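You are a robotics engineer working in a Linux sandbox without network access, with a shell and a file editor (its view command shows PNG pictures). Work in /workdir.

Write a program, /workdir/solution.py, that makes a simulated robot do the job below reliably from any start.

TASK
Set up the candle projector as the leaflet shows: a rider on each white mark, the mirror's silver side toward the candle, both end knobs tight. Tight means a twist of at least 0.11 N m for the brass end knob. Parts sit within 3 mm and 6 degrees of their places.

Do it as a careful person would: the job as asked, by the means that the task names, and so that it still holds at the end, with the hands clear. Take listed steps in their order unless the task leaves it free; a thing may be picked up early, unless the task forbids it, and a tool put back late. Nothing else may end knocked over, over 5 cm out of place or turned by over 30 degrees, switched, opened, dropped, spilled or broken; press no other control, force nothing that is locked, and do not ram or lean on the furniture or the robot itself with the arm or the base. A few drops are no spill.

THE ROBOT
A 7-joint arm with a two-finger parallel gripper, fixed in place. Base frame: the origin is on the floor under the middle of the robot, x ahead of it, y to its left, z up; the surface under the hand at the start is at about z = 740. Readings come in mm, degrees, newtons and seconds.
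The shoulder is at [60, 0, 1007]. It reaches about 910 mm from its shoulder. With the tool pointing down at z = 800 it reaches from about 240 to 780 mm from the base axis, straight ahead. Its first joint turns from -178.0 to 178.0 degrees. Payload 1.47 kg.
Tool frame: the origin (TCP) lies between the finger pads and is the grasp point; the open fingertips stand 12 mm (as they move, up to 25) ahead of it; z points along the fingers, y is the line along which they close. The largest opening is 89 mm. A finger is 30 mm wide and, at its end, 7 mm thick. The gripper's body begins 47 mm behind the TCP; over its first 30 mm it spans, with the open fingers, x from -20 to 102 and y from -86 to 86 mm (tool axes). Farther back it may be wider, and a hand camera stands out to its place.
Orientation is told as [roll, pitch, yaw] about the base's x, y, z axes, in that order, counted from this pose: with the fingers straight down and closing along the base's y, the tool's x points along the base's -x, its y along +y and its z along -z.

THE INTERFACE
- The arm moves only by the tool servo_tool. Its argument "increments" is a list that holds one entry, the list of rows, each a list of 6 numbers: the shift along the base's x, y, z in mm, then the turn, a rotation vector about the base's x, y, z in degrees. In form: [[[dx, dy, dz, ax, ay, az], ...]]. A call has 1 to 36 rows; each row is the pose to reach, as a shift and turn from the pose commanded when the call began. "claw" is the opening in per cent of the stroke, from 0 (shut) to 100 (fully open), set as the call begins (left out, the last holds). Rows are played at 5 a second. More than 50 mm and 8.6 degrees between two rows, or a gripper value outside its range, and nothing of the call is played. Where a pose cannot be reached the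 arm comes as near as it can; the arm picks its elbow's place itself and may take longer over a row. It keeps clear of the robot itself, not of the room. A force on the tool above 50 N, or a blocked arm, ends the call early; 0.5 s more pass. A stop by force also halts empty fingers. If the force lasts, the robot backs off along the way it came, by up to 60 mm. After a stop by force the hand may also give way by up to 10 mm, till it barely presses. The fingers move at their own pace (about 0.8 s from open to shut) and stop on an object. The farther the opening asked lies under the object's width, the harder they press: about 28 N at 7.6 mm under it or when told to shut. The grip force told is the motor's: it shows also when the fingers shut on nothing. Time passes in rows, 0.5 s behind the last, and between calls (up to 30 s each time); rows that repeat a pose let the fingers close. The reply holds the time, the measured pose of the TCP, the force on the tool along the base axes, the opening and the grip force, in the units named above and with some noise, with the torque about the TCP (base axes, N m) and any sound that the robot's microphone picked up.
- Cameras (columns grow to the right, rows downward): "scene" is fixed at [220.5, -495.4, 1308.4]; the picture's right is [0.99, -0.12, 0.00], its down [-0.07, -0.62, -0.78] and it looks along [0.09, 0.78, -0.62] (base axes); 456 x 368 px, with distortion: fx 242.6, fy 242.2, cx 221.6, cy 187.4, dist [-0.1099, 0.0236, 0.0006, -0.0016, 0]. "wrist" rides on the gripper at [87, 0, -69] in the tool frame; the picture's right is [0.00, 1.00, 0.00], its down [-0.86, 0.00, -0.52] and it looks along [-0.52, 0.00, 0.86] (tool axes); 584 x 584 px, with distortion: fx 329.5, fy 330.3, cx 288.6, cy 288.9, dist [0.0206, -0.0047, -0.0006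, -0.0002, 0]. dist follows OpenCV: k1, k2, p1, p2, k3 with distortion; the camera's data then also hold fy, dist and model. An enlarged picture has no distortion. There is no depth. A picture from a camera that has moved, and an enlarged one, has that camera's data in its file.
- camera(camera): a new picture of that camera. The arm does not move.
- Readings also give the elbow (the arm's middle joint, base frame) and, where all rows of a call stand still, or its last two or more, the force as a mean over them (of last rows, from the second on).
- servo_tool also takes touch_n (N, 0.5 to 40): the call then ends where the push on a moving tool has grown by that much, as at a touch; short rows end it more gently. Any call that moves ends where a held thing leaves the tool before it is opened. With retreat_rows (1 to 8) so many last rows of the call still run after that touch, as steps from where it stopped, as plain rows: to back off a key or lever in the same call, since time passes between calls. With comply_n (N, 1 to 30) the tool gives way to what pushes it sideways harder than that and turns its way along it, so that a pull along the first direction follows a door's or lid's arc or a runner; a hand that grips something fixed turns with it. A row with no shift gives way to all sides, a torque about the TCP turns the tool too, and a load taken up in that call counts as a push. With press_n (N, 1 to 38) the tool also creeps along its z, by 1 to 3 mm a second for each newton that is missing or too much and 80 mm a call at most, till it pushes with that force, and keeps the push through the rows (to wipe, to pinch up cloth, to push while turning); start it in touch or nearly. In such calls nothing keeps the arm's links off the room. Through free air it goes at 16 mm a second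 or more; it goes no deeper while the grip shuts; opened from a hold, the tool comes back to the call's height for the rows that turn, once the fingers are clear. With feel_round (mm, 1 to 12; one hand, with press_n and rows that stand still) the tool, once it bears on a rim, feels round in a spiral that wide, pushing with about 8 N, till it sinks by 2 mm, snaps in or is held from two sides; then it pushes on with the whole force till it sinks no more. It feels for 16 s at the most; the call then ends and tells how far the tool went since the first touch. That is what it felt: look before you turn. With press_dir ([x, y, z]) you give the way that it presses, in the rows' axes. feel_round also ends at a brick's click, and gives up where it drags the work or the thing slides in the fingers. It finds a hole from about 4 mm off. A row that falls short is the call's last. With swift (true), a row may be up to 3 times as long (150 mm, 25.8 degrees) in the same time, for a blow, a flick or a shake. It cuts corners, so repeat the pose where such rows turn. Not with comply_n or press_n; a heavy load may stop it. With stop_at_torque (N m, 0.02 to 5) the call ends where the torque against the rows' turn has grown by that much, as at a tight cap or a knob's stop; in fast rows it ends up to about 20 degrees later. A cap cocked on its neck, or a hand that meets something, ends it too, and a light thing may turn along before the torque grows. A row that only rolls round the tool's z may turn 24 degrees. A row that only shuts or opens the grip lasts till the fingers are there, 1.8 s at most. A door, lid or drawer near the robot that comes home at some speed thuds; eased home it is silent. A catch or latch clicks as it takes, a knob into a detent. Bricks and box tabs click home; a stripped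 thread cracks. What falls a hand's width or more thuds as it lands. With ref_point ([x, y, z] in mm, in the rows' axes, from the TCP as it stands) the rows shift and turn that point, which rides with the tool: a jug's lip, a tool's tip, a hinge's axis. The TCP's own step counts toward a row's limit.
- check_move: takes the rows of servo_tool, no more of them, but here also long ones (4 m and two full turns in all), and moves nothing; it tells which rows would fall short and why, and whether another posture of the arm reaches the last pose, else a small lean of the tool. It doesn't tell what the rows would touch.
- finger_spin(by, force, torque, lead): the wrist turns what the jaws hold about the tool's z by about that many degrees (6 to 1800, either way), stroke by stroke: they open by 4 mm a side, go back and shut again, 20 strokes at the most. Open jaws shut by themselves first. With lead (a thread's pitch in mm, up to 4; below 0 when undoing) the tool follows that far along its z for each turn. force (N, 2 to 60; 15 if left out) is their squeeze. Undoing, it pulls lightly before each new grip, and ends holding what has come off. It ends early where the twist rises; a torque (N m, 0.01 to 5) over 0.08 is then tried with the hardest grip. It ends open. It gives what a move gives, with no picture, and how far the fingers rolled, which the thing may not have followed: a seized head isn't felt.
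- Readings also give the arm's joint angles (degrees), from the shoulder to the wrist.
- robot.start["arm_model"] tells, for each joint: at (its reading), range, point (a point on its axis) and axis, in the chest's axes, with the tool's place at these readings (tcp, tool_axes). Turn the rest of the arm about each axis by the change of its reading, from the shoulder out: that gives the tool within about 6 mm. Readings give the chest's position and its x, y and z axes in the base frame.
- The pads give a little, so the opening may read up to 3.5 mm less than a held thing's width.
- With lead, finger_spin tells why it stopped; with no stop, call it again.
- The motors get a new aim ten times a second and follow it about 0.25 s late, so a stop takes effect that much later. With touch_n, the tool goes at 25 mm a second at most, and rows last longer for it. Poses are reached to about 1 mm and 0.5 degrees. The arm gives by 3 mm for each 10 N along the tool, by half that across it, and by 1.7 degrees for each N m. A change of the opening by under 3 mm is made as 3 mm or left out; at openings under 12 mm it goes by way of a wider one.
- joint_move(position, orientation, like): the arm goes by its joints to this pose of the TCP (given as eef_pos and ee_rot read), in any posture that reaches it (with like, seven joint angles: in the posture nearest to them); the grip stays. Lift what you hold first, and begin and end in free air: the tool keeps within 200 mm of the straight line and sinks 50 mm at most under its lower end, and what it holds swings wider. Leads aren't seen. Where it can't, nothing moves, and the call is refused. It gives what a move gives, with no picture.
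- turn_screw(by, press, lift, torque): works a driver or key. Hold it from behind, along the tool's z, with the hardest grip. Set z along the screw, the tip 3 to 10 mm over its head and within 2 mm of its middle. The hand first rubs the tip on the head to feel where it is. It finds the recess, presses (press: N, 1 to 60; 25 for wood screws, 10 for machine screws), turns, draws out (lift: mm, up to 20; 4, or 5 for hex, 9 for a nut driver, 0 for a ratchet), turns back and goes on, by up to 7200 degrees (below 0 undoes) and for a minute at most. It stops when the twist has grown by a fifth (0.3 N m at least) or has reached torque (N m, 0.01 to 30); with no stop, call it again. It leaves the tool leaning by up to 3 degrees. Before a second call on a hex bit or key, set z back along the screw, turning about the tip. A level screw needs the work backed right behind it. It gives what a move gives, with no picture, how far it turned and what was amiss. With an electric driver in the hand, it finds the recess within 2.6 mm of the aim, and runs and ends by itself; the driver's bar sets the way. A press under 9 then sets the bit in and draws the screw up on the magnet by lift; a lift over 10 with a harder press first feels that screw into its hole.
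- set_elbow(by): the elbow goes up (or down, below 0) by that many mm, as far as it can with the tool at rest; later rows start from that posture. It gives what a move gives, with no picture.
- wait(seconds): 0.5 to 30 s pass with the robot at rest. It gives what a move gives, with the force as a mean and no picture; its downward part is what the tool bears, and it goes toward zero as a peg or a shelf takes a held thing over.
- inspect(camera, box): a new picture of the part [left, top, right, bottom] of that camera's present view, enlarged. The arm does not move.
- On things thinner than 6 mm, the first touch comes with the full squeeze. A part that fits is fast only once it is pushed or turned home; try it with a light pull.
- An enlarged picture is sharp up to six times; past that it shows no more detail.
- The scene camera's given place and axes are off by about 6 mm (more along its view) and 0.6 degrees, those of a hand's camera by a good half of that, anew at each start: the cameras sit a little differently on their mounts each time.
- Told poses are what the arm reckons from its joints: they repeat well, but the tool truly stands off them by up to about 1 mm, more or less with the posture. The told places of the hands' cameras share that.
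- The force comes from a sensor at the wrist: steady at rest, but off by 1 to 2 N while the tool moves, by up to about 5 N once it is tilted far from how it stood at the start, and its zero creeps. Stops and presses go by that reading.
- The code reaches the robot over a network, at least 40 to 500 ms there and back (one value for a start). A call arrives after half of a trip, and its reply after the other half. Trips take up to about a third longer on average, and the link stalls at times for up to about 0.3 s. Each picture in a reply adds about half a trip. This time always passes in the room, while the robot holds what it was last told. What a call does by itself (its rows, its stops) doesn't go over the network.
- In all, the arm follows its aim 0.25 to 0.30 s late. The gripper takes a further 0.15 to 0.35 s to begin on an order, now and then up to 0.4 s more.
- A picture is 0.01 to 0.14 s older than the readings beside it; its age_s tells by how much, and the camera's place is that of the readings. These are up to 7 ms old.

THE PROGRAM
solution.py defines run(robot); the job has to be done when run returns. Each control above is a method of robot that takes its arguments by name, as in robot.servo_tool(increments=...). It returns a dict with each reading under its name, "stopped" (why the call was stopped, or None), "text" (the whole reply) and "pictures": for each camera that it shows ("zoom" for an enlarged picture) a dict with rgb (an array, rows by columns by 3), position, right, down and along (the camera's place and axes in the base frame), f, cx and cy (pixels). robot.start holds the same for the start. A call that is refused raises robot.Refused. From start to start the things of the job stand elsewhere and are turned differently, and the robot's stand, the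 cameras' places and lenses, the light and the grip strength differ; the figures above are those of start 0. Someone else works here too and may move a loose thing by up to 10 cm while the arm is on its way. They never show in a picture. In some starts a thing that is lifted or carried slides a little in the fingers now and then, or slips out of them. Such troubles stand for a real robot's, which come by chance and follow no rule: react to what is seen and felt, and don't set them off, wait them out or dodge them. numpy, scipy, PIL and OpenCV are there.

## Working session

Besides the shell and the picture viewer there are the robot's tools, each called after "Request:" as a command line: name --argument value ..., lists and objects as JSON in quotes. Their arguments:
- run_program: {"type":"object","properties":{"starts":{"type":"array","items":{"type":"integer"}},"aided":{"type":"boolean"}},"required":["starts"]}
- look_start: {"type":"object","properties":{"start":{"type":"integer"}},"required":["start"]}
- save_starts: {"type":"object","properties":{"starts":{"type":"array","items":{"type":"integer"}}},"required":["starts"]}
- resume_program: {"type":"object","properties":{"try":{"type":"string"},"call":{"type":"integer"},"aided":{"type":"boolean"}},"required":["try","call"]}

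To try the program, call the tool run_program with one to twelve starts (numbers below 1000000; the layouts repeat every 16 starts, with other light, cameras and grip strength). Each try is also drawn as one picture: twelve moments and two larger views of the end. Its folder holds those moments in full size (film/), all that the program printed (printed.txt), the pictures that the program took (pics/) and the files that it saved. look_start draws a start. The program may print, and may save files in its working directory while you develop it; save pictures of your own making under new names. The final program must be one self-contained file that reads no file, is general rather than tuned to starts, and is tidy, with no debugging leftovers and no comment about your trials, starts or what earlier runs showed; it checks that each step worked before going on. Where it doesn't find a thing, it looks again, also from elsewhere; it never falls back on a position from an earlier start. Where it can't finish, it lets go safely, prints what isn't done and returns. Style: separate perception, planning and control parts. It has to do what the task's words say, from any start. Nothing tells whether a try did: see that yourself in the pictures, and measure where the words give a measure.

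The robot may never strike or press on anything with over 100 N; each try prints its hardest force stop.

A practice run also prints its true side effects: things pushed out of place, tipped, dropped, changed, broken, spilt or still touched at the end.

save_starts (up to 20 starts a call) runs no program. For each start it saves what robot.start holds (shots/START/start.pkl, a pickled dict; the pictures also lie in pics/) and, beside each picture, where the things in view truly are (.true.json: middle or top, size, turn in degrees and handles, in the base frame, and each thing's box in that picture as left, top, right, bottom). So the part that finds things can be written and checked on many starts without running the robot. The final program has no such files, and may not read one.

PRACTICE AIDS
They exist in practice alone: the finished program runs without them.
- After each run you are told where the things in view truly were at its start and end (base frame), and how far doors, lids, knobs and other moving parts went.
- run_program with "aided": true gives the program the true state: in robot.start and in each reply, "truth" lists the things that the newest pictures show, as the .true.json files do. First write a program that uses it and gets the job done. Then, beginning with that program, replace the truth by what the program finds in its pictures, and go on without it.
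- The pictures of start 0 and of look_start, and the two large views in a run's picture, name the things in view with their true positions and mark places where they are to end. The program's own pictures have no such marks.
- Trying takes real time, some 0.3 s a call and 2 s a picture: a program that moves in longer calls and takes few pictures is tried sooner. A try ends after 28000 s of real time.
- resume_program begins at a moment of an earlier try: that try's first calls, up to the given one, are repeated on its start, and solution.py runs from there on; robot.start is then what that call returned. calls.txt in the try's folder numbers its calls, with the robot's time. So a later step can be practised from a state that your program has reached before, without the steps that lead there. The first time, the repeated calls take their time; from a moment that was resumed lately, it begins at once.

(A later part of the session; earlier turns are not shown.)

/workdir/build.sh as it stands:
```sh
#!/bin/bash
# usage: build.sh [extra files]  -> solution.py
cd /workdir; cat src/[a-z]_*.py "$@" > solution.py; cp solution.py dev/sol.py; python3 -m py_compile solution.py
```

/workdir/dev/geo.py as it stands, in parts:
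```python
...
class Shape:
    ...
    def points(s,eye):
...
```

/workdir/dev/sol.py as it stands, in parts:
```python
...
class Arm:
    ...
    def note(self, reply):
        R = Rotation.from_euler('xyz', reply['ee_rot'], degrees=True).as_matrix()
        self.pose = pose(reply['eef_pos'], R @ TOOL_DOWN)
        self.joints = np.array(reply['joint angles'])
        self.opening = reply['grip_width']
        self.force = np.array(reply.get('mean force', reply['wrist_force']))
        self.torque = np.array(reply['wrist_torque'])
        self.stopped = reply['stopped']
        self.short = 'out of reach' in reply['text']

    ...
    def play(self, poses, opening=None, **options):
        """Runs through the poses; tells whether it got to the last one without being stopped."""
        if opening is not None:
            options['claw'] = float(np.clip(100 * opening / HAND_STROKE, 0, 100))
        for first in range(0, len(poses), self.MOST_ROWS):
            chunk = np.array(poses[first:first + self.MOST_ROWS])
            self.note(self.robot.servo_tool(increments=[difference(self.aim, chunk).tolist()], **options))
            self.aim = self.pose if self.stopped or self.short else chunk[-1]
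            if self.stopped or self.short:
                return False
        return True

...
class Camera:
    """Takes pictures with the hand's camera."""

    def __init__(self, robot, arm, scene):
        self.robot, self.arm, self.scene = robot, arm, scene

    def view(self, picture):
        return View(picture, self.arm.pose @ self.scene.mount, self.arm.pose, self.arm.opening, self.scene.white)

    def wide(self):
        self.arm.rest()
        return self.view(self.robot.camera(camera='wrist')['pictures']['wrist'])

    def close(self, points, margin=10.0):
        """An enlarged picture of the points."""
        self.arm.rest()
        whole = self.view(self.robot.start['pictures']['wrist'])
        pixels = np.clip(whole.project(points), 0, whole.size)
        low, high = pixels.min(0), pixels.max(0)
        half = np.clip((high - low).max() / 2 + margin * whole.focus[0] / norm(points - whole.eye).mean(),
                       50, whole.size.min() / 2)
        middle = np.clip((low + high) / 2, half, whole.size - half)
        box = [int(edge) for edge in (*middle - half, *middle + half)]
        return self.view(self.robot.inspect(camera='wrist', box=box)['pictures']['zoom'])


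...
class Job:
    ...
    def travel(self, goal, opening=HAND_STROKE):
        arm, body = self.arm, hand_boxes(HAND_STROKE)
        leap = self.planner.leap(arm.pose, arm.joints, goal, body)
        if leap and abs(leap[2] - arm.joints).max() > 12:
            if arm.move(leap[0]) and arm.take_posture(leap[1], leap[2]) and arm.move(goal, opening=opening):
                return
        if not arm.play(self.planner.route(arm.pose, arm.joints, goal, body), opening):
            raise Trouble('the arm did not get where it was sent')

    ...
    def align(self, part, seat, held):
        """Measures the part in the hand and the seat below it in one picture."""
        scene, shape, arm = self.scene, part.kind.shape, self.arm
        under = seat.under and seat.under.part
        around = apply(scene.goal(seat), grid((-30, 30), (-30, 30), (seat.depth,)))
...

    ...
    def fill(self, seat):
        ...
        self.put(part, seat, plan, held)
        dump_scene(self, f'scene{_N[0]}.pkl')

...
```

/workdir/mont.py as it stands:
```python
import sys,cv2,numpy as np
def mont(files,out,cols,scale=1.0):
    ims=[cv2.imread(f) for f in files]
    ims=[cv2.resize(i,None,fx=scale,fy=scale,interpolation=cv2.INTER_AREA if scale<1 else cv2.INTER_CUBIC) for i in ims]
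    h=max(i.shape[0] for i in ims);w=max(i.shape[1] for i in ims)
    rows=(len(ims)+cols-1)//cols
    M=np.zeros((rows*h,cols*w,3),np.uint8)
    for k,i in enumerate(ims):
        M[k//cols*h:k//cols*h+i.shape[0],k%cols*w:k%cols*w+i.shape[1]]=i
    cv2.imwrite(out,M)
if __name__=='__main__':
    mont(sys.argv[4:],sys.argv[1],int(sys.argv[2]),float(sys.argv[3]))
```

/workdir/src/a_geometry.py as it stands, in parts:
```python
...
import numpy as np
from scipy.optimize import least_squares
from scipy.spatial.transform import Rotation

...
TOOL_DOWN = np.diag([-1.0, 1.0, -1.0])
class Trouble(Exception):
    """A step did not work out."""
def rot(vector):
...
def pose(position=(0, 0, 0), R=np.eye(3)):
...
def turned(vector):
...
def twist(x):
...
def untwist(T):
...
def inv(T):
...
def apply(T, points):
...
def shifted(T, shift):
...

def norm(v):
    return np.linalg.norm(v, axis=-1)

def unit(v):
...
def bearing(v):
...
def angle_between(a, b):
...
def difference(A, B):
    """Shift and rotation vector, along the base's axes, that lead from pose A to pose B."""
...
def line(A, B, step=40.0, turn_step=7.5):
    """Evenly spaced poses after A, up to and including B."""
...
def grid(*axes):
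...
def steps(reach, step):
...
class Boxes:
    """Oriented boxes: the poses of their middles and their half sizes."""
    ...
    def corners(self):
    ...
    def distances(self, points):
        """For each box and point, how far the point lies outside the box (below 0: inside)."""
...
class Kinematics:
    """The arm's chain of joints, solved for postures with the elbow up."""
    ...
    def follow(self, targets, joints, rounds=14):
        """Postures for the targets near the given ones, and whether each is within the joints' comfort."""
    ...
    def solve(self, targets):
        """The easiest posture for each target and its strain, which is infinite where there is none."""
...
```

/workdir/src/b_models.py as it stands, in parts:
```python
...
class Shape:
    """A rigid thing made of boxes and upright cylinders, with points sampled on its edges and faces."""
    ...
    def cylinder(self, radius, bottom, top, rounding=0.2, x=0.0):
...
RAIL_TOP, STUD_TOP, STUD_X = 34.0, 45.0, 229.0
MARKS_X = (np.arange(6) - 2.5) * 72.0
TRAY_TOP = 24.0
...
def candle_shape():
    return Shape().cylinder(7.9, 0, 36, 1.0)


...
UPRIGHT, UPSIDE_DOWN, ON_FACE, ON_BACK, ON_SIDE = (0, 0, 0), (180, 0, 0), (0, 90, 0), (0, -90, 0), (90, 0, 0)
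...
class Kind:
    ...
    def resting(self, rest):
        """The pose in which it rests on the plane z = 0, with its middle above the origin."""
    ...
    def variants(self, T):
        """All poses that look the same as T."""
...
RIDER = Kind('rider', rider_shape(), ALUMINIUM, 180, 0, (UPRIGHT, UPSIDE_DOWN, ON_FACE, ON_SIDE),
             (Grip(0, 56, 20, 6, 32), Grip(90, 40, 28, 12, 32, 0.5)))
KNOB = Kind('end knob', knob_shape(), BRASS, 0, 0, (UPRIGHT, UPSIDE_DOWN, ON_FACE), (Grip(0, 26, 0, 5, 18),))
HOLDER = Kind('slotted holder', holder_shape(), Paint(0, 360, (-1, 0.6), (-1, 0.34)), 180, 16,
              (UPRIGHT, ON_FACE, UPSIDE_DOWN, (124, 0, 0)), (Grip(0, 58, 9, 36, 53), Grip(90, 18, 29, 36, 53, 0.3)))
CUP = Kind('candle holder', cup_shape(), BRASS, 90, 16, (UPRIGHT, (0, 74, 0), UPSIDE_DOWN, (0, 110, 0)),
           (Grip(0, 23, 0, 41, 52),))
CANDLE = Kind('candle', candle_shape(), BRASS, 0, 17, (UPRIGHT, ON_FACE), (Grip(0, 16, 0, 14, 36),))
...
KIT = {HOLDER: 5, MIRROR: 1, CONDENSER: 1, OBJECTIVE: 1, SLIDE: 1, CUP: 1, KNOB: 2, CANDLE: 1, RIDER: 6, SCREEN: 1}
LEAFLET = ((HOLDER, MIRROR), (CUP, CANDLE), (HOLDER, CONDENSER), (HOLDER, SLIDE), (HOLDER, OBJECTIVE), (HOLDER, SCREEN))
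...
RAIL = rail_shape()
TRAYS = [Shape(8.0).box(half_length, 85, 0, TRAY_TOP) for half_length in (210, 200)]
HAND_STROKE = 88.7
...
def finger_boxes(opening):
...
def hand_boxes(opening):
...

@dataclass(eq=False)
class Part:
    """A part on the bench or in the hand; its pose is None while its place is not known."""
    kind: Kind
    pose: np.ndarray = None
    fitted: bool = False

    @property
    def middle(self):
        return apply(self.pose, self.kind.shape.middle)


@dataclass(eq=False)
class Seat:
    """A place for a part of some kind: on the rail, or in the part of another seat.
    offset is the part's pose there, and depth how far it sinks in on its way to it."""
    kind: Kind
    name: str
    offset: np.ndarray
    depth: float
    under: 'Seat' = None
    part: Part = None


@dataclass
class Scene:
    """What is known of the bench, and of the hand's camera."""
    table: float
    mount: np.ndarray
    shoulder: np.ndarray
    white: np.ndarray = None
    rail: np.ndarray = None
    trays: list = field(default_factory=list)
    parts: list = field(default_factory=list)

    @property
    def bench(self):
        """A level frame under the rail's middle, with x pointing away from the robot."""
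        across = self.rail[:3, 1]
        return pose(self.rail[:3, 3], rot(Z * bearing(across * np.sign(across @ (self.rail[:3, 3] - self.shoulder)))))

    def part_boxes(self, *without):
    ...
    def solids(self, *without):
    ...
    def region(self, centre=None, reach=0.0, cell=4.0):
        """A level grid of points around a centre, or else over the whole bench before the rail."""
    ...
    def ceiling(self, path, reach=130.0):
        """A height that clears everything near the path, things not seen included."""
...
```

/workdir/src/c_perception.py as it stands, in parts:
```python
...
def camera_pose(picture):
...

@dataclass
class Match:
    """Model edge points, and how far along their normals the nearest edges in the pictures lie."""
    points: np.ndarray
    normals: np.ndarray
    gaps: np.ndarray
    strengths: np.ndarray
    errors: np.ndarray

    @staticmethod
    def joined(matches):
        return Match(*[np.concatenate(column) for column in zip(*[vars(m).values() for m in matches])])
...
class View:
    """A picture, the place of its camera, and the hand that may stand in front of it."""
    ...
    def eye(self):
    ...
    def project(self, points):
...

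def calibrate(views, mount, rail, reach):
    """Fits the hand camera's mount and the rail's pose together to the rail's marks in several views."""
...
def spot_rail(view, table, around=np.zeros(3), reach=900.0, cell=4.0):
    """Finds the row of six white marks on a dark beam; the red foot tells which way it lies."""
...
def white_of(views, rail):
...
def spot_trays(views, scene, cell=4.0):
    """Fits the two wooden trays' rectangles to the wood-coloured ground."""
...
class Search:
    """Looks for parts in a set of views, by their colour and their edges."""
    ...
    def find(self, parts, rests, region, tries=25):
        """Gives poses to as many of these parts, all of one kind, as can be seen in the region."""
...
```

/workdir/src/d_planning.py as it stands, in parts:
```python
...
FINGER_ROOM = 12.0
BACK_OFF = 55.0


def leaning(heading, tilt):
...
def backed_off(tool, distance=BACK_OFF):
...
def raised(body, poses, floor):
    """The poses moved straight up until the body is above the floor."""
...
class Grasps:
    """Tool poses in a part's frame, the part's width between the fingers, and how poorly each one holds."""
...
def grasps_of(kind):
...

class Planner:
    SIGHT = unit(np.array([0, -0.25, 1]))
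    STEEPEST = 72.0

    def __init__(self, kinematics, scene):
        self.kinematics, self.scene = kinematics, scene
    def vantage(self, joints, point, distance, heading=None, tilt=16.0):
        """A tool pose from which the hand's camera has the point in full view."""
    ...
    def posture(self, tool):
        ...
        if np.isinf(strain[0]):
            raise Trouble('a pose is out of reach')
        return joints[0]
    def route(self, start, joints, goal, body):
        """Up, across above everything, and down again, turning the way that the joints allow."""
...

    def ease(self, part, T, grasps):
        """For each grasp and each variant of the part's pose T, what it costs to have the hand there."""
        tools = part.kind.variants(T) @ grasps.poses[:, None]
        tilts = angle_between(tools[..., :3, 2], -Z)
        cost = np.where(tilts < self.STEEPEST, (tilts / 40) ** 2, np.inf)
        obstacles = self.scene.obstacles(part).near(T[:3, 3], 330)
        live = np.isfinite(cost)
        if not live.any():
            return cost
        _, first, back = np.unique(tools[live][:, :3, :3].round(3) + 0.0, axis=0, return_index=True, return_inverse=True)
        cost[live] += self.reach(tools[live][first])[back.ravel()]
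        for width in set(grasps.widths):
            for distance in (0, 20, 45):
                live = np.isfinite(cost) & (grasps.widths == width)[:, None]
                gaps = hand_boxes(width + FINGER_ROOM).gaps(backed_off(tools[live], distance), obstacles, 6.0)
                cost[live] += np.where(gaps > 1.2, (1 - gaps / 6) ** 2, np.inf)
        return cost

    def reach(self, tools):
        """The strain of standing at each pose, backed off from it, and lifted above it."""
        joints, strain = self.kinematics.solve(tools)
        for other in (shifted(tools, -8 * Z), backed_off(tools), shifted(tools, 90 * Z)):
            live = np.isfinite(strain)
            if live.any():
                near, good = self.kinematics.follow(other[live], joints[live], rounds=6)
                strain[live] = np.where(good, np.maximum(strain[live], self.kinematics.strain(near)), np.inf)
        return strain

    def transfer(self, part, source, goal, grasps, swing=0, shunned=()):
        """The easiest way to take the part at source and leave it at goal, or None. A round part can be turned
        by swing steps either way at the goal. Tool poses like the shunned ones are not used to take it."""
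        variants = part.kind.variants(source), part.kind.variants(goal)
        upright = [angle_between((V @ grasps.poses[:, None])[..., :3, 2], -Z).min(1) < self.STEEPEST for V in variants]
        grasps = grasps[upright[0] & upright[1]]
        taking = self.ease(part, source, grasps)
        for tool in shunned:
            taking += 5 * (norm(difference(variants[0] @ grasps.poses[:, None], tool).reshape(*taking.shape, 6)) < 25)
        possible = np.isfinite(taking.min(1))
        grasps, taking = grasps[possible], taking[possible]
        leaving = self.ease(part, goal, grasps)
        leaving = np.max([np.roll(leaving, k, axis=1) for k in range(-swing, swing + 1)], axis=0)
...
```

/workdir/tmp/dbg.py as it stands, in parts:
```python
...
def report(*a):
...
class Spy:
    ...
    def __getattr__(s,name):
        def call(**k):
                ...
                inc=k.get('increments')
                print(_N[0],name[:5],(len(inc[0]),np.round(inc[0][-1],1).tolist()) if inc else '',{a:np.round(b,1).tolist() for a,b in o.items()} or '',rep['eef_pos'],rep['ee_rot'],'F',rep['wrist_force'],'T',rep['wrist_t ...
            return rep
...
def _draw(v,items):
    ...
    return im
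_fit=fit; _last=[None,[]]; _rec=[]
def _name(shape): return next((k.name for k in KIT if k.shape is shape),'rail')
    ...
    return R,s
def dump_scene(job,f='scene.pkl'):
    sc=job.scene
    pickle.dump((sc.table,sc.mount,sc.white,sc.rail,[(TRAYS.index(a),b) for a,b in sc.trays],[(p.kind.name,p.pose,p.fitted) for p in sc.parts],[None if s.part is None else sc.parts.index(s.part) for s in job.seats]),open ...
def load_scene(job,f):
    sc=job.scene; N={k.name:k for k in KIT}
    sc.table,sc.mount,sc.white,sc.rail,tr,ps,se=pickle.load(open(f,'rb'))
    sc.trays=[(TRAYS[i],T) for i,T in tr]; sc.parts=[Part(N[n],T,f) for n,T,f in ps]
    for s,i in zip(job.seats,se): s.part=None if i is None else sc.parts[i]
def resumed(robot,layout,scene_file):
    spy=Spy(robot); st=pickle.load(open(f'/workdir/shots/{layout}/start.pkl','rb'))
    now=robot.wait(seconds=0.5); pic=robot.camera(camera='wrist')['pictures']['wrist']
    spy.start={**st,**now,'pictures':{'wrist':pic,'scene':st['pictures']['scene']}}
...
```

```bash
cd /workdir; cat runs/019*/log.txt | cut -c1-130; grep -h -i "sound\|crack\|click" runs/019*/arm.txt | tail -2
```

```text
[5 100s]    fit end knob 1.00 [-0.15 -0.23  0.04  0.    0.05  0.  ]
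[6 102s]       settle [-0.05 -0.08 -0.13 -0.2   0.07 -0.1 ]
[8 105s]       settle [-0.15 -0.09  0.17 -0.2   0.07 -0.1 ]
[13 112s]    fit end knob 0.99 [ 0.26  0.05  0.12  0.01 -0.1   0.  ]
[13 112s]    fit rail 0.86 [ 0.85  0.3  -0.01 -0.01 -0.    0.06]
[14 113s]       settle [-0.2  -0.06  0.19  0.09 -0.13 -0.16]
[16 114s]    fit end knob 0.99 [ 0.04  0.   -0.04  0.    0.    0.  ]
[16 114s]    fit rail 0.89 [ 0.44  0.3  -0.08 -0.01 -0.    0.06]
[17 115s]       settle [-0.49  0.81 -0.07 -0.04 -0.1  -0.12]
[18 117s] insert the knob at the red foot 6.13 [ 1.09 -0.91  0.   -0.1   0.14  0.12] [-0.4  0.7 -0.2]
[18 117s] tilt 0.22 [607.1  362.05 790.23] [608.05 361.4  774.01] [607.  362.1 808.9]
[19 120s] True 44.9 -44.9 0.03 [-1.8  2.  -0.4] 808.8 25.1
[20 124s] Traceback (most recent call last):
  File "solution.py", line 1503, in run
    arm.play([arm.aim]*4+[at(x,-total/360) for x in np.linspace(ang(),45,6)[1:]],38,swift=True); a=45
    ~~~~~~~~^^^^^^^^^^^^^^^^^^^^^^^^^^^^^^^^^^^^^^^^^^^^^^^^^^^^^^^^^^^^^^^^^^^^^^^^^^^^^^^^^^^
  File "solution.py", line 1225, in play
    self.note(self.robot.servo_tool(increments=[difference(self.aim, chunk).tolist()], **options))
              ~~~~~~~~~~~~~~~~~~~~~^^^^^^^^^^^^^^^^^^^^^^^^^^^^^^^^^^^^^^^^^^^^^^^^^^^^^^^^^^^^^^
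  File "solution.py", line 1453, in call
    print(_N[0],name[:5],(len(inc[0]),np.round(inc[0][-1],1).tolist()) if inc else '',{a:np.round(b,1).tolist() for a,b in o.items
                                                                                         ~~~~~~~~^^^^^
    return _wrapfunc(a, 'round', decimals=decimals, out=out)
    return _wrapit(obj, method, *args, **kwds)
    result = getattr(arr, method)(*args, **kwds)
numpy._core._exceptions._UFuncOutputCastingError: Cannot cast ufunc 'multiply' output from dtype('float64') to dtype('bool') with 
```

```bash
cd /workdir && sed -i 's/{a:np.round(b,1).tolist() for a,b in o.items()}/{a:np.round(np.array(b,float),2).tolist() for a,b in o.items()}/' tmp/dbg.py && ./build.sh tmp/dbg.py tmp/r2.py; python3 mont.py tmp/m.png 3 1 runs/019_start0/z00{05,13,16}.jpg
```

```text
(no output)
```

Request:
resume_program --try "016_start0" --call 85

```text
start 0: the program ran to its end; ended at 421 s after 174 calls; force stops 0; side effects: none; picture: runs/020_start0/film.png
truly, at the start (base frame, mm): optical rail middle [608.0, 134.0, 762.0], turned -90.0 degrees; rail rider middle [481.0, 498.0, 780.0], turned -90.0 degrees; rail rider middle [481.0, 428.0, 780.0], turned -90.0 degrees; rail rider middle [481.0, 358.0, 780.0], turned -90.0 degrees; rail rider middle [481.0, 288.0, 780.0], turned -90.0 degrees; rail rider middle [481.0, 218.0, 780.0], turned -90.0 degrees; rail rider middle [481.0, 148.0, 780.0], turned -90.0 degrees; brass candle holder middle [394.0, 263.0, 774.0], turned -90.0 degrees; beeswax stub middle [367.0, 105.0, 761.0], turned 80.0 degrees; slotted holder middle [333.0, 6.0, 766.0], turned -29.0 degrees; blue-backed mirror middle [483.0, -207.0, 781.0], turned -90.0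 degrees; slotted holder middle [397.0, -47.0, 774.0], turned -90.0 degrees; green-framed condenser middle [483.0, 33.0, 781.0], turned -90.0 degrees; slotted holder middle [314.0, -108.0, 766.0], turned 98.0 degrees; arrow transparency middle [483.0, -287.0, 781.0], turned -90.0 degrees; slotted holder middle [397.0, -207.0, 774.0], turned -90.0 degrees
truly, at the end (base frame, mm): optical rail middle [608.0, 133.0, 762.0], turned -90.0 degrees; rail rider middle [481.0, 498.0, 780.0], turned -90.0 degrees; rail rider middle [481.0, 428.0, 780.0], turned -90.0 degrees; rail rider middle [481.0, 358.0, 780.0], turned -90.0 degrees; rail rider middle [481.0, 288.0, 780.0], turned -90.0 degrees; rail rider middle [481.0, 218.0, 780.0], turned -90.0 degrees; rail rider middle [481.0, 148.0, 780.0], turned -90.0 degrees; brass candle holder middle [394.0, 263.0, 774.0], turned -90.0 degrees; beeswax stub middle [367.0, 105.0, 761.0], turned 80.0 degrees; slotted holder middle [333.0, 6.0, 766.0], turned -29.0 degrees; blue-backed mirror middle [483.0, -207.0, 781.0], turned -90.0 degrees; slotted holder middle [397.0, -47.0, 774.0], turned -90.0 degrees; green-framed condenser middle [483.0, 33.0, 781.0], turned -90.0 degrees; slotted holder middle [314.0, -108.0, 766.0], turned 98.0 degrees; arrow transparency middle [483.0, -287.0, 781.0], turned -90.0 degrees; slotted holder middle [397.0, -207.0, 774.0], turned -90.0 degrees
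```

```bash
cd /workdir; tail -n +12 runs/020*/log.txt | cut -c1-130; grep -h -i "sound\|crack\|click" runs/020*/arm.txt | tail -2
```

```text
[19 120s] True 44.8 -44.8 0.02 [-4.2 -0.4  2. ] 808.5 25.1
[21 128s] True 135.1 -45.3 0.02 [-4.5 -1.7  3.2] 809.3 25.1
[23 135s] True 225.4 -45.3 0.02 [-5.  -1.8  3.1] 808.3 25.1
[25 143s] True 315.6 -45.2 0.03 [-3.6 -0.5  1. ] 807.6 25.1
[27 150s] True 405.7 -45.1 0.02 [-5.1 -2.8  3.3] 807.8 25.1
[29 158s] True 495.7 -45.0 0.01 [-5.2 -2.6  3.6] 807.5 25.1
[31 166s] True 585.9 -45.2 0.02 [-3.7 -2.2  1.6] 806.9 25.1
[33 174s] True 675.8 -44.9 0.01 [-4.6 -3.   3.3] 806.9 25.1
[35 181s] True 766.0 -45.2 0.01 [-3.8 -3.3  3.1] 806.4 25.1
[37 189s] True 856.2 -45.2 0.02 [-3.3 -2.7  1.2] 805.9 25.1
[39 197s] True 946.7 -45.5 0.02 [-3.9 -2.9  3. ] 805.8 25.1
[41 204s] True 1037.0 -45.3 0.02 [-6.2 -3.   3.7] 805.8 25.1
[43 212s] True 1127.4 -45.4 0.02 [-4.  -2.8  2.9] 805.2 25.1
[45 220s] True 1217.8 -45.4 0.02 [-7.  -4.5  4.5] 805.4 25.1
[47 227s] True 1307.9 -45.1 0.01 [-5.3 -4.4  4.1] 804.9 25.1
[49 235s] True 1398.1 -45.2 -0.03 [-4.6 -3.   3.8] 804.7 25.1
[51 243s] True 1488.0 -44.9 0.01 [-6.1 -3.7  4. ] 804.1 25.1
[53 250s] True 1578.2 -45.2 0.01 [-5.5 -3.8  4.2] 804.2 25.1
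[55 258s] True 1668.3 -45.1 0.01 [-5.4 -3.6  2. ] 803.0 25.1
[57 266s] True 1758.7 -45.4 0.01 [-5.6 -3.3  3.8] 803.7 25.1
[59 274s] True 1848.9 -45.2 -0.03 [-6.1 -4.4  4. ] 803.3 25.1
[61 282s] True 1939.2 -45.3 -0.0 [-4.8 -3.3  3.9] 803.0 25.1
[63 289s] True 2029.5 -45.3 -0.02 [-6.  -3.7  3.8] 802.2 25.1
[66 295s] closed -0.03 [-0.14 -0.52  0.08]
[67 296s]    2034.6 0.01 [-0.1 -0.4 -0.2] 25.1
[68 297s]    2039.6 0.01 [ 0.1 -0.4 -0.1] 25.1
[69 298s]    2044.6 0.01 [-1.6 -2.2  0.7] 25.1
[70 299s]    2049.4 0.01 [-1.3 -2.5  0.5] 25.1
[71 300s]    2054.4 0.02 [-1.4 -2.6  1. ] 25.1
[72 301s]    2059.5 0.03 [-1.8 -2.8  0.8] 25.1
[73 302s]    2064.5 0.02 [-1.5 -2.7  0.4] 25.1
[74 303s]    2069.5 0.01 [-1.8 -2.6  1.2] 25.1
[75 304s]    2074.5 0.03 [-1.8 -3.1  0.8] 25.1
[76 305s]    2079.6 0.02 [-4.5 -3.4  1.7] 25.1
[77 306s]    2084.5 0.01 [-4.4 -3.5  1.6] 25.1
[78 307s]    2089.6 0.01 [-3.7 -3.5  1.3] 25.1
[79 308s]    2094.6 0.01 [-4.6 -4.5  2.1] 25.1
[80 309s]    2099.4 0.01 [-4.3 -4.5  2.3] 25.1
[81 310s]    2104.6 0.01 [-4.8 -4.9  2.6] 25.1
[82 311s]    2109.5 0.02 [-4.4 -4.4  1.7] 25.1
[83 312s]    2114.3 0.01 [-4.8 -4.3  2.4] 25.1
[84 313s]    2119.3 0.01 [-5.2 -3.7  2.7] 25.1
[87 319s] closed -0.0 [-0.26 -0.33  0.27]
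[88 320s]    2124.5 -0.0 [-0.2  0.   0.3] 25.1
[89 321s]    2129.2 0.01 [ 0.3 -0.3  0.2] 25.1
[90 322s]    2134.2 0.01 [ 0.  -0.3  0.2] 25.1
[91 323s]    2139.2 0.05 [-1.1 -2.1  0.8] 25.1
[92 324s]    2144.2 0.08 [-2.3 -2.6  1.3] 25.1
[93 325s]    2149.0 0.12 [-1.8 -2.8  1. ] 25.1
[94 326s]    2154.1 0.17 [-1.6 -2.8  1. ] 25.1
[95 327s]    2159.1 0.2 [-1.6 -2.6  1. ] 25.1
[96 328s]    2163.8 0.17 [-2.  -2.5  1.1] 25.1
[97 329s]    2169.0 0.31 [-1.7 -2.7  1.1] 25.7
[98 330s]    2173.8 0.23 [-3.8 -2.8  1.6] 26.0
[99 331s]    2178.8 0.17 [-3.6 -2.3  1.5] 26.0
[100 332s]    2184.0 0.07 [-2.1 -0.6  0.4] 26.0
[101 333s]    2189.2 0.01 [-3.5 -0.4  0.1] 25.7
[102 334s]    2193.9 0.21 [-3.2 -0.6  0.1] 25.1
[103 335s]    2198.6 0.38 [-1.  -1.4  0.3] 25.7
[104 337s]    2203.8 0.19 [ 0.4  1.9 -1.2] 25.7
[105 338s]    2208.9 0.15 [ 0.5 -0.3 -1.3] 26.0
[108 344s] closed -0.01 [ 1.2   2.52 -0.06]
[109 345s]    2213.9 0.06 [-0.1  0.7 -0.1] 25.7
[110 347s]    2218.9 -0.03 [ 0.8  1.1 -1.6] 25.7
[111 348s]    2223.4 0.2 [ 0.7  0.5 -2.6] 25.1
[112 349s]    2228.3 0.37 [ 0.7 -0.2 -2.6] 25.7
[113 350s]    2233.4 0.21 [ 0.4  0.1 -4.1] 25.7
[114 351s]    2238.6 0.17 [ 0.2  0.3 -4.2] 26.0
[115 352s]    2243.9 0.07 [ 0.3  0.  -4.3] 25.7
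[116 353s]    2249.0 0.01 [ 0.   0.  -4.2] 25.7
[117 354s]    2253.8 0.17 [ 0.4  0.1 -4.1] 24.8
[118 355s]    2258.2 0.37 [ 0.6 -0.2 -4.4] 25.7
[119 356s]    2263.5 0.23 [ 0.4 -0.2 -4. ] 25.7
[120 357s]    2268.5 0.16 [ 0.4  0.6 -3.8] 26.0
[121 358s]    2273.8 0.09 [ 0.1  0.2 -3.5] 25.7
[122 359s]    2278.7 -0.0 [ 0.3 -0.7 -4.3] 25.7
[123 360s]    2283.4 0.18 [ 0.3  0.1 -3.2] 25.1
[124 361s]    2288.3 0.39 [ 1.1 -0.2 -4.3] 25.7
[125 362s]    2293.3 0.2 [ 0.1 -0.2 -4.2] 25.7
[126 363s]    2298.6 0.17 [ 0.6 -0.2 -4. ] 26.0
[129 370s] closed 0.01 [1.09 2.54 0.19]
[130 371s]    2303.6 0.07 [ 1.   1.3 -2. ] 25.7
[131 372s]    2308.6 0.02 [ 0.9  2.7 -3.4] 25.7
[132 373s]    2313.1 0.16 [ 0.8  0.2 -3.1] 25.1
[133 374s]    2317.9 0.36 [ 0.3  0.6 -2.9] 25.7
[134 375s]    2323.1 0.23 [ 0.5  0.3 -3.4] 25.7
[135 376s]    2328.1 0.16 [ 0.4  0.  -3.4] 26.0
[136 377s]    2333.3 0.09 [ 0.3 -0.4 -3.4] 25.7
[137 378s]    2338.6 0.0 [ 0.2  0.  -3.2] 25.7
[138 379s]    2343.1 0.18 [ 1.2  2.1 -3.9] 25.1
[139 380s]    2347.9 0.41 [ 0.6  0.1 -3.1] 25.7
[140 381s]    2353.0 0.24 [ 0.3  0.6 -3.2] 25.7
[141 382s]    2358.3 0.18 [-1.3 -1.6 -2.3] 26.0
[142 383s]    2363.5 0.09 [ 0.3  0.3 -3.4] 25.7
[143 384s]    2368.3 0.04 [-0.5 -0.4 -3.2] 25.7
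[144 385s]    2373.3 0.19 [ 0.4  0.4 -3.2] 25.1
[145 386s]    2377.8 0.37 [-0.2 -0.8 -3. ] 25.7
[146 387s]    2383.1 0.22 [ 0.3 -0.3 -3.4] 25.7
[147 388s]    2388.5 0.15 [-0.1 -0.7 -3.2] 26.0
[150 394s] closed 0.01 [-0.33  0.01  2.44]
[151 395s]    2393.4 0.1 [ 0.  -0.3  2.4] 26.0
[152 396s]    2398.5 -0.01 [0.3 0.3 0.6] 25.7
[153 397s]    2403.3 0.21 [0.  0.3 0.4] 25.1
[154 398s]    2407.8 0.29 [0.1 0.  0.2] 25.7
[155 399s]    2413.0 0.21 [0.  0.1 0.3] 26.0
[156 400s]    2418.2 0.17 [0.3 0.2 0. ] 26.0
[157 401s]    2423.2 0.09 [ 0.1 -0.3  0.4] 26.0
[158 402s]    2428.2 0.04 [ 0.2 -0.7 -0.1] 25.7
[159 403s]    2433.3 0.2 [ 0.1 -0.2  0.1] 25.1
[160 405s]    2437.8 0.37 [-0.5 -1.5  0.1] 25.7
[161 406s]    2442.9 0.17 [ 0.1 -0.3  0.2] 25.7
[162 408s]    2448.1 0.15 [ 0.3  0.4 -1.2] 26.0
[163 409s]    2453.3 0.09 [ 0.3 -0.6 -1.2] 25.7
[164 410s]    2458.6 0.01 [-0.2  0.3 -1.2] 25.7
[165 411s]    2463.1 0.16 [ 0.4 -0.8 -1.3] 25.1
[166 412s]    2467.7 0.4 [ 0.6 -0.3 -0.8] 25.7
[167 413s]    2472.9 0.19 [ 0.1 -0.8 -1.3] 25.7
[168 414s]    2478.3 0.17 [ 0.1 -0.2 -1.2] 26.0
[172 420s]    fit end knob 1.00 [1.01 0.16 0.46 0.03 0.01 0.  ]
[172 420s] [-0.17  1.01  0.46 -0.01  0.03  0.  ]
```

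View /workdir/tmp/m.png

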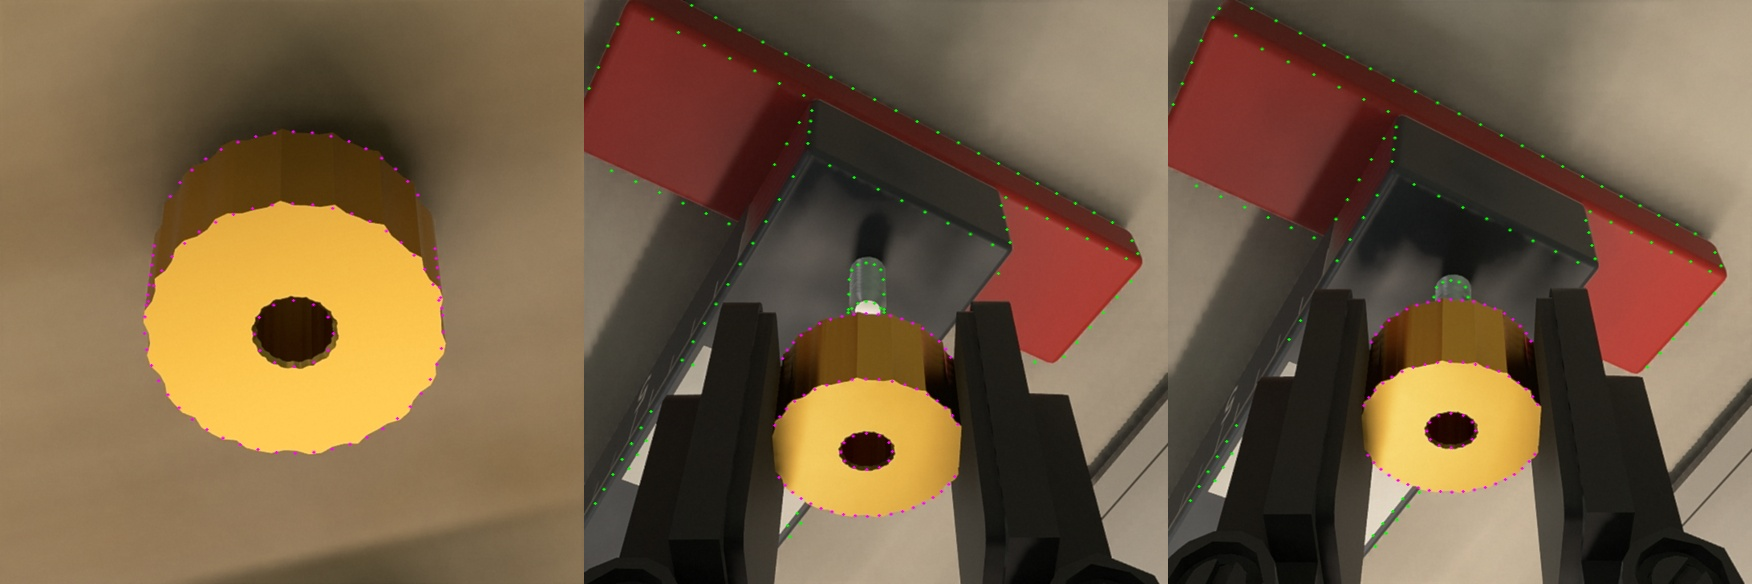

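```bash
cd /workdir && python3 - <<'EOF'
import pickle,glob
print([round(pickle.load(open(f,'rb'))[0],1) for f in sorted(glob.glob('data/scene*.pkl'))])
s=open('src/a_geometry.py').read()
s=s.replace("from scipy.optimize import least_squares\n","")
s=s.replace("""def norm(v):""","""def turned_about(T, point, vector):
    return pose(point) @ turned(vector) @ pose(-np.asarray(point)) @ T


def norm(v):""")
open('src/a_geometry.py','w').write(s)

s=open('src/b_models.py').read()
s=s.replace("""    return Shape().cylinder(7.9, 0, 36, 1.0)
""","""    shape = Shape().cylinder(7.9, 0, 36, 1.0).cylinder(0.7, 36, 42, 0.0)
    shape.face_rows = shape.face_rows[:-3]
    return shape
""")
a=s.index("@dataclass(eq=False)\nclass Part:"); b=s.index("@dataclass\nclass Scene:")
s=s[:a]+'''@dataclass(eq=False)
class Part:
    """A part on the bench. Its pose is None while it is in the hand or lost; a lost one was last at its trace.
    shunned are the tool poses in which taking it failed, and sure tells that it was just seen from several sides."""
    kind: Kind
    pose: np.ndarray = None
    fitted: bool = False
    trace: np.ndarray = None
    shunned: list = field(default_factory=list)
    sure: bool = False

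    @property
    def middle(self):
        return apply(self.pose, self.kind.shape.middle)

    def lose(self, trace):
        self.pose, self.fitted, self.trace, self.shunned = None, False, trace, []


@dataclass(eq=False)
class Seat:
    """A place for a part of some kind: on the rail, or in the part of another seat. offset is the part's pose there,
    depth how far it sinks in on its way to it, and thread how much of that way it is screwed."""
    kind: Kind
    name: str
    offset: np.ndarray
    depth: float
    under: 'Seat' = None
    thread: float = 0.0
    part: Part = None
    tight: bool = False
    failures: int = 0

    @property
    def done(self):
        return self.part is not None and (self.tight or not self.thread)


def seats_of_leaflet():
    """All seats, in the order in which they are filled."""
    knobs = [Seat(KNOB, f'the knob at the {end} foot', pose((x, 0, RAIL_TOP)), 11, thread=6.3)
             for end, x in (('red', -STUD_X), ('black', STUD_X))]
    riders = [Seat(RIDER, f'the rider on mark {n}', pose((x, 0, RAIL_TOP - 12)), 12) for n, x in enumerate(MARKS_X, 1)]
    holders = [Seat(kind, f'the {kind.name} on mark {n}', pose(16.3 * Z), 16, rider)
               for n, ((kind, _), rider) in enumerate(zip(LEAFLET, riders), 1)]
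    inserts = [Seat(kind, f'the {kind.name}', pose((40 if kind is CANDLE else 41) * Z), 12, holder)
               for (_, kind), holder in zip(LEAFLET, holders)]
    return knobs + riders + holders + inserts


'''+s[b:]
s+='''
    def misfit(self, seat):
        """The shift and turn of a seat's part from its place, along the axes of the place."""
        goal = self.goal(seat)
        places = seat.kind.variants(goal)
        nearest = places[norm(difference(places, seat.part.pose)[:, 3:]).argmin()]
        shift = seat.part.middle - apply(nearest, seat.kind.shape.middle)
        turn = difference(nearest, seat.part.pose)[3:] @ goal[:3, :3] * (1, 1, seat.kind.symmetry > 0)
        return shift @ goal[:3, :3], turn

    def move_rail(self, rail):
        for part in self.parts:
            if part.fitted:
                part.pose = rail @ inv(self.rail) @ part.pose
        self.rail = rail
'''
open('src/b_models.py','w').write(s)

s=open('src/d_planning.py').read()
a=s.index("@dataclass\nclass Transfer:"); b=s.index("class Planner:")
s=s[:a]+'''@dataclass
class Transfer:
    """A way to move a part: the grasp, the part's pose where it is taken, and its resting pose if it cannot go
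    straight to its goal."""
    grasp: np.ndarray
    width: float
    source: np.ndarray
    stopover: np.ndarray = None


'''+s[b:]
a=s.index("    def ease(self")
s=s[:a]+'''    def ease(self, part, T, grasps):
        """For each grasp and each variant of the part's pose T, what it costs to have the hand there."""
        tools = part.kind.variants(T) @ grasps.poses[:, None]
        tilts = angle_between(tools[..., :3, 2], -Z)
        cost = np.where(tilts < self.STEEPEST, (tilts / 40) ** 2, np.inf)
        obstacles = self.scene.obstacles(part).near(T[:3, 3], 330)
        for width, (room, distance) in product(set(grasps.widths), ((0, 0), (1, 0), (1, 20), (1, 45))):
            live = np.isfinite(cost) & (grasps.widths == width)[:, None]
            hand = hand_boxes(width + FINGER_ROOM) if room else finger_boxes(width)
            gaps = hand.gaps(backed_off(tools[live], distance), obstacles, 7.0)
            cost[live] += np.where(gaps > 1.2, 1.5 * (1 - gaps / 7) ** 2, np.inf)
        live = np.isfinite(cost)
        if live.any():
            turns = tools[live][:, :3, :3].round(3) + 0.0
            _, first, back = np.unique(turns, axis=0, return_index=True, return_inverse=True)
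            cost[live] += self.reach(tools[live][first])[back.ravel()]
        for tool in part.shunned if T is part.pose else ():
            cost += 5 * (norm(difference(tools, tool) * (2, 2, 2, 1, 1, 1)) < 30)
        return cost

    def reach(self, tools):
        """The strain of standing at each pose, backed off from it, and lifted above it."""
        joints, strain = self.kinematics.solve(tools)
        for other in (shifted(tools, -8 * Z), backed_off(tools), shifted(tools, 90 * Z)):
            live = np.isfinite(strain)
            if live.any():
                near, good = self.kinematics.follow(other[live], joints[live], rounds=6)
                strain[live] = np.where(good, np.maximum(strain[live], self.kinematics.strain(near)), np.inf)
        return strain

    def link(self, part, source, goal, grasps):
        """The cost of the easiest way to take the part at source and leave it at goal, and that way."""
        upright = [angle_between((part.kind.variants(T) @ grasps.poses[:, None])[..., :3, 2], -Z).min(1) < self.STEEPEST
                   for T in (source, goal)]
        grasps = grasps[upright[0] & upright[1]]
        taking = self.ease(part, source, grasps)
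        possible = np.isfinite(taking.min(1))
        grasps, taking = grasps[possible], taking[possible]
        leaving = self.ease(part, goal, grasps)
        total = grasps.costs + taking.min(1) + leaving.min(1)
        for k in np.argsort(total)[:min(np.isfinite(total).sum(), 40)]:
            ends = part.kind.variants(source)[taking[k].argmin()], part.kind.variants(goal)[leaving[k].argmin()]
            if np.isfinite(self.reach(np.array(ends) @ grasps.poses[k])).all():
                return total[k], Transfer(grasps.poses[k], grasps.widths[k], ends[0])
        return np.inf, None

    def transfer(self, part, goal):
        """Tries the firmest grasps first, then all, and then a way by a stopover."""
        grasps = grasps_of(part.kind)
        cost, plan = self.link(part, part.pose, goal, grasps[grasps.costs < np.percentile(grasps.costs, 12)])
        if cost > grasps.costs.min() + 1.5:
            cost, plan = self.link(part, part.pose, goal, grasps)
        options = [(cost, plan)]
        if cost > self.AWKWARD:
            grasps = grasps[np.arange(len(grasps.costs)) % 3 == 0]
            for stopover in self.stopovers(part):
                first, plan = self.link(part, part.pose, stopover, grasps)
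                if plan:
                    plan.stopover = stopover
                    second, _ = self.link(part, stopover, goal, grasps)
                    nearer = angle_between(stopover[:3, 2], Z) < angle_between(part.pose[:3, 2], Z) - 20
                    options.append((first + min(second, 30 if nearer else np.inf), plan))
                    if options[-1][0] < self.AWKWARD:
                        break
        cost, plan = min(options, key=lambda option: option[0])
        return plan if np.isfinite(cost) else None

    def stopovers(self, part):
        """Resting poses, the steadiest first, at the freest spot on the trays' middle lines, which have no holes."""
        scene, kind = self.scene, part.kind
        spots = np.vstack([apply(T, grid(steps(160, 20), (0,), (TRAY_TOP,))) for _, T in scene.trays])
        others = scene.part_boxes(part) + RAIL.bulk.at(scene.rail)
        room = others.distances(spots + 8 * Z).min(0)
        spot = spots[(np.minimum(room, 110) - abs(norm(spots - scene.shoulder) - 560) / 6).argmax()]
        outward = bearing(spot - scene.shoulder)
        for rest in sorted(kind.rests, key=lambda rest: apply(kind.resting(rest), kind.shape.middle)[2]):
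            for yaw in (0, 90, 180, 270) if kind.symmetry or rest not in (UPRIGHT, UPSIDE_DOWN) else (0,):
                T = pose(spot, rot(Z * (outward + yaw))) @ kind.resting(rest)
                if kind.shape.bulk.gaps(T[None], others)[0] > 4:
                    yield T

    def leaving(self, part, held, width, goal):
        """The cost of leaving the held part at its goal, and the easiest variant of that pose."""
        cost = self.ease(part, goal, Grasps(inv(held)[None], np.array([width]), np.zeros(1)))[0]
        return cost.min(), part.kind.variants(goal)[cost.argmin()]

    def twisting(self, knob):
        """A tool pose on a knob, from which the hand can swing either way about the knob's axis."""
        grasps = grasps_of(knob.kind)
        grasps = grasps[grasps.costs < np.percentile(grasps.costs, 40)]
        cost = self.ease(knob, knob.pose, grasps)
        cost = np.max([np.roll(cost, k, axis=1) for k in steps(SWING / 15, 1).astype(int)], axis=0) + grasps.costs[:, None]
        if np.isinf(cost.min()):
            raise Trouble('the hand cannot turn the knob')
        k, variant = np.unravel_index(cost.argmin(), cost.shape)
        return Transfer(grasps.poses[k], grasps.widths[k], knob.kind.variants(knob.pose)[variant])
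'''
s=s.replace("    STEEPEST = 72.0\n","    STEEPEST = 72.0\n    AWKWARD = 9.0\n").replace("BACK_OFF = 55.0\n","BACK_OFF = 55.0\nSWING = 45.0\n")
open('src/d_planning.py','w').write(s)

s=open('src/c_perception.py').read()
s=s.replace('''def calibrate(views''','''def best_fit(shape, starts, views, slack, reach, blockers=Boxes(), axes=np.eye(3), enough=0.88):
    """Fits from one start after the other, until one fit has enough support."""
    best = (starts[0], 0.0)
    for T in starts:
        result = fit(shape, T, views, slack, reach, blockers, axes)
        if result[1] > best[1] + 0.01:
            best = result
        if best[1] > enough:
            break
    return best


def locate_resting(scene, part, view, slack=(4, 4, 0.7, 1, 1, 8)):
    """Corrects the pose of a part on the bench or on the rail; gives how well the picture bears it out."""
    starts = [turned_about(shifted(part.pose, (x, y, 0)), part.middle, Z * yaw)
              for x, y, yaw in ((0, 0, 0), (4, 0, 0), (-4, 0, 0), (0, 4, 0), (0, -4, 0), (0, 0, 10), (0, 0, -10))]
    T, support = best_fit(part.kind.shape, starts, [view], slack, 3.0, scene.solids(part).near(part.middle, 200))
    if support > 0.5:
        part.pose = T
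    return support


def locate_held(kind, held, view, spin=False):
    """A part's pose in the hand, where it may have slid or swung between the pads, and the support for that.
    With spin, its turn about its own axis is not known yet."""
    T, across = view.tool @ held, view.tool[:3, 1]
    axes = np.column_stack([unit(np.cross(across, T[:3, 2])), across, T[:3, 2]])
    pads, down = apply(view.tool, 12 * Z), unit(across * across[2] - Z)
    slack = (2.5, 0.5, 2.5, 0.5, 4, 8 if spin else 0.5)
    if spin:
        starts = T @ turned(np.outer(np.arange(0, kind.symmetry, 15), Z))
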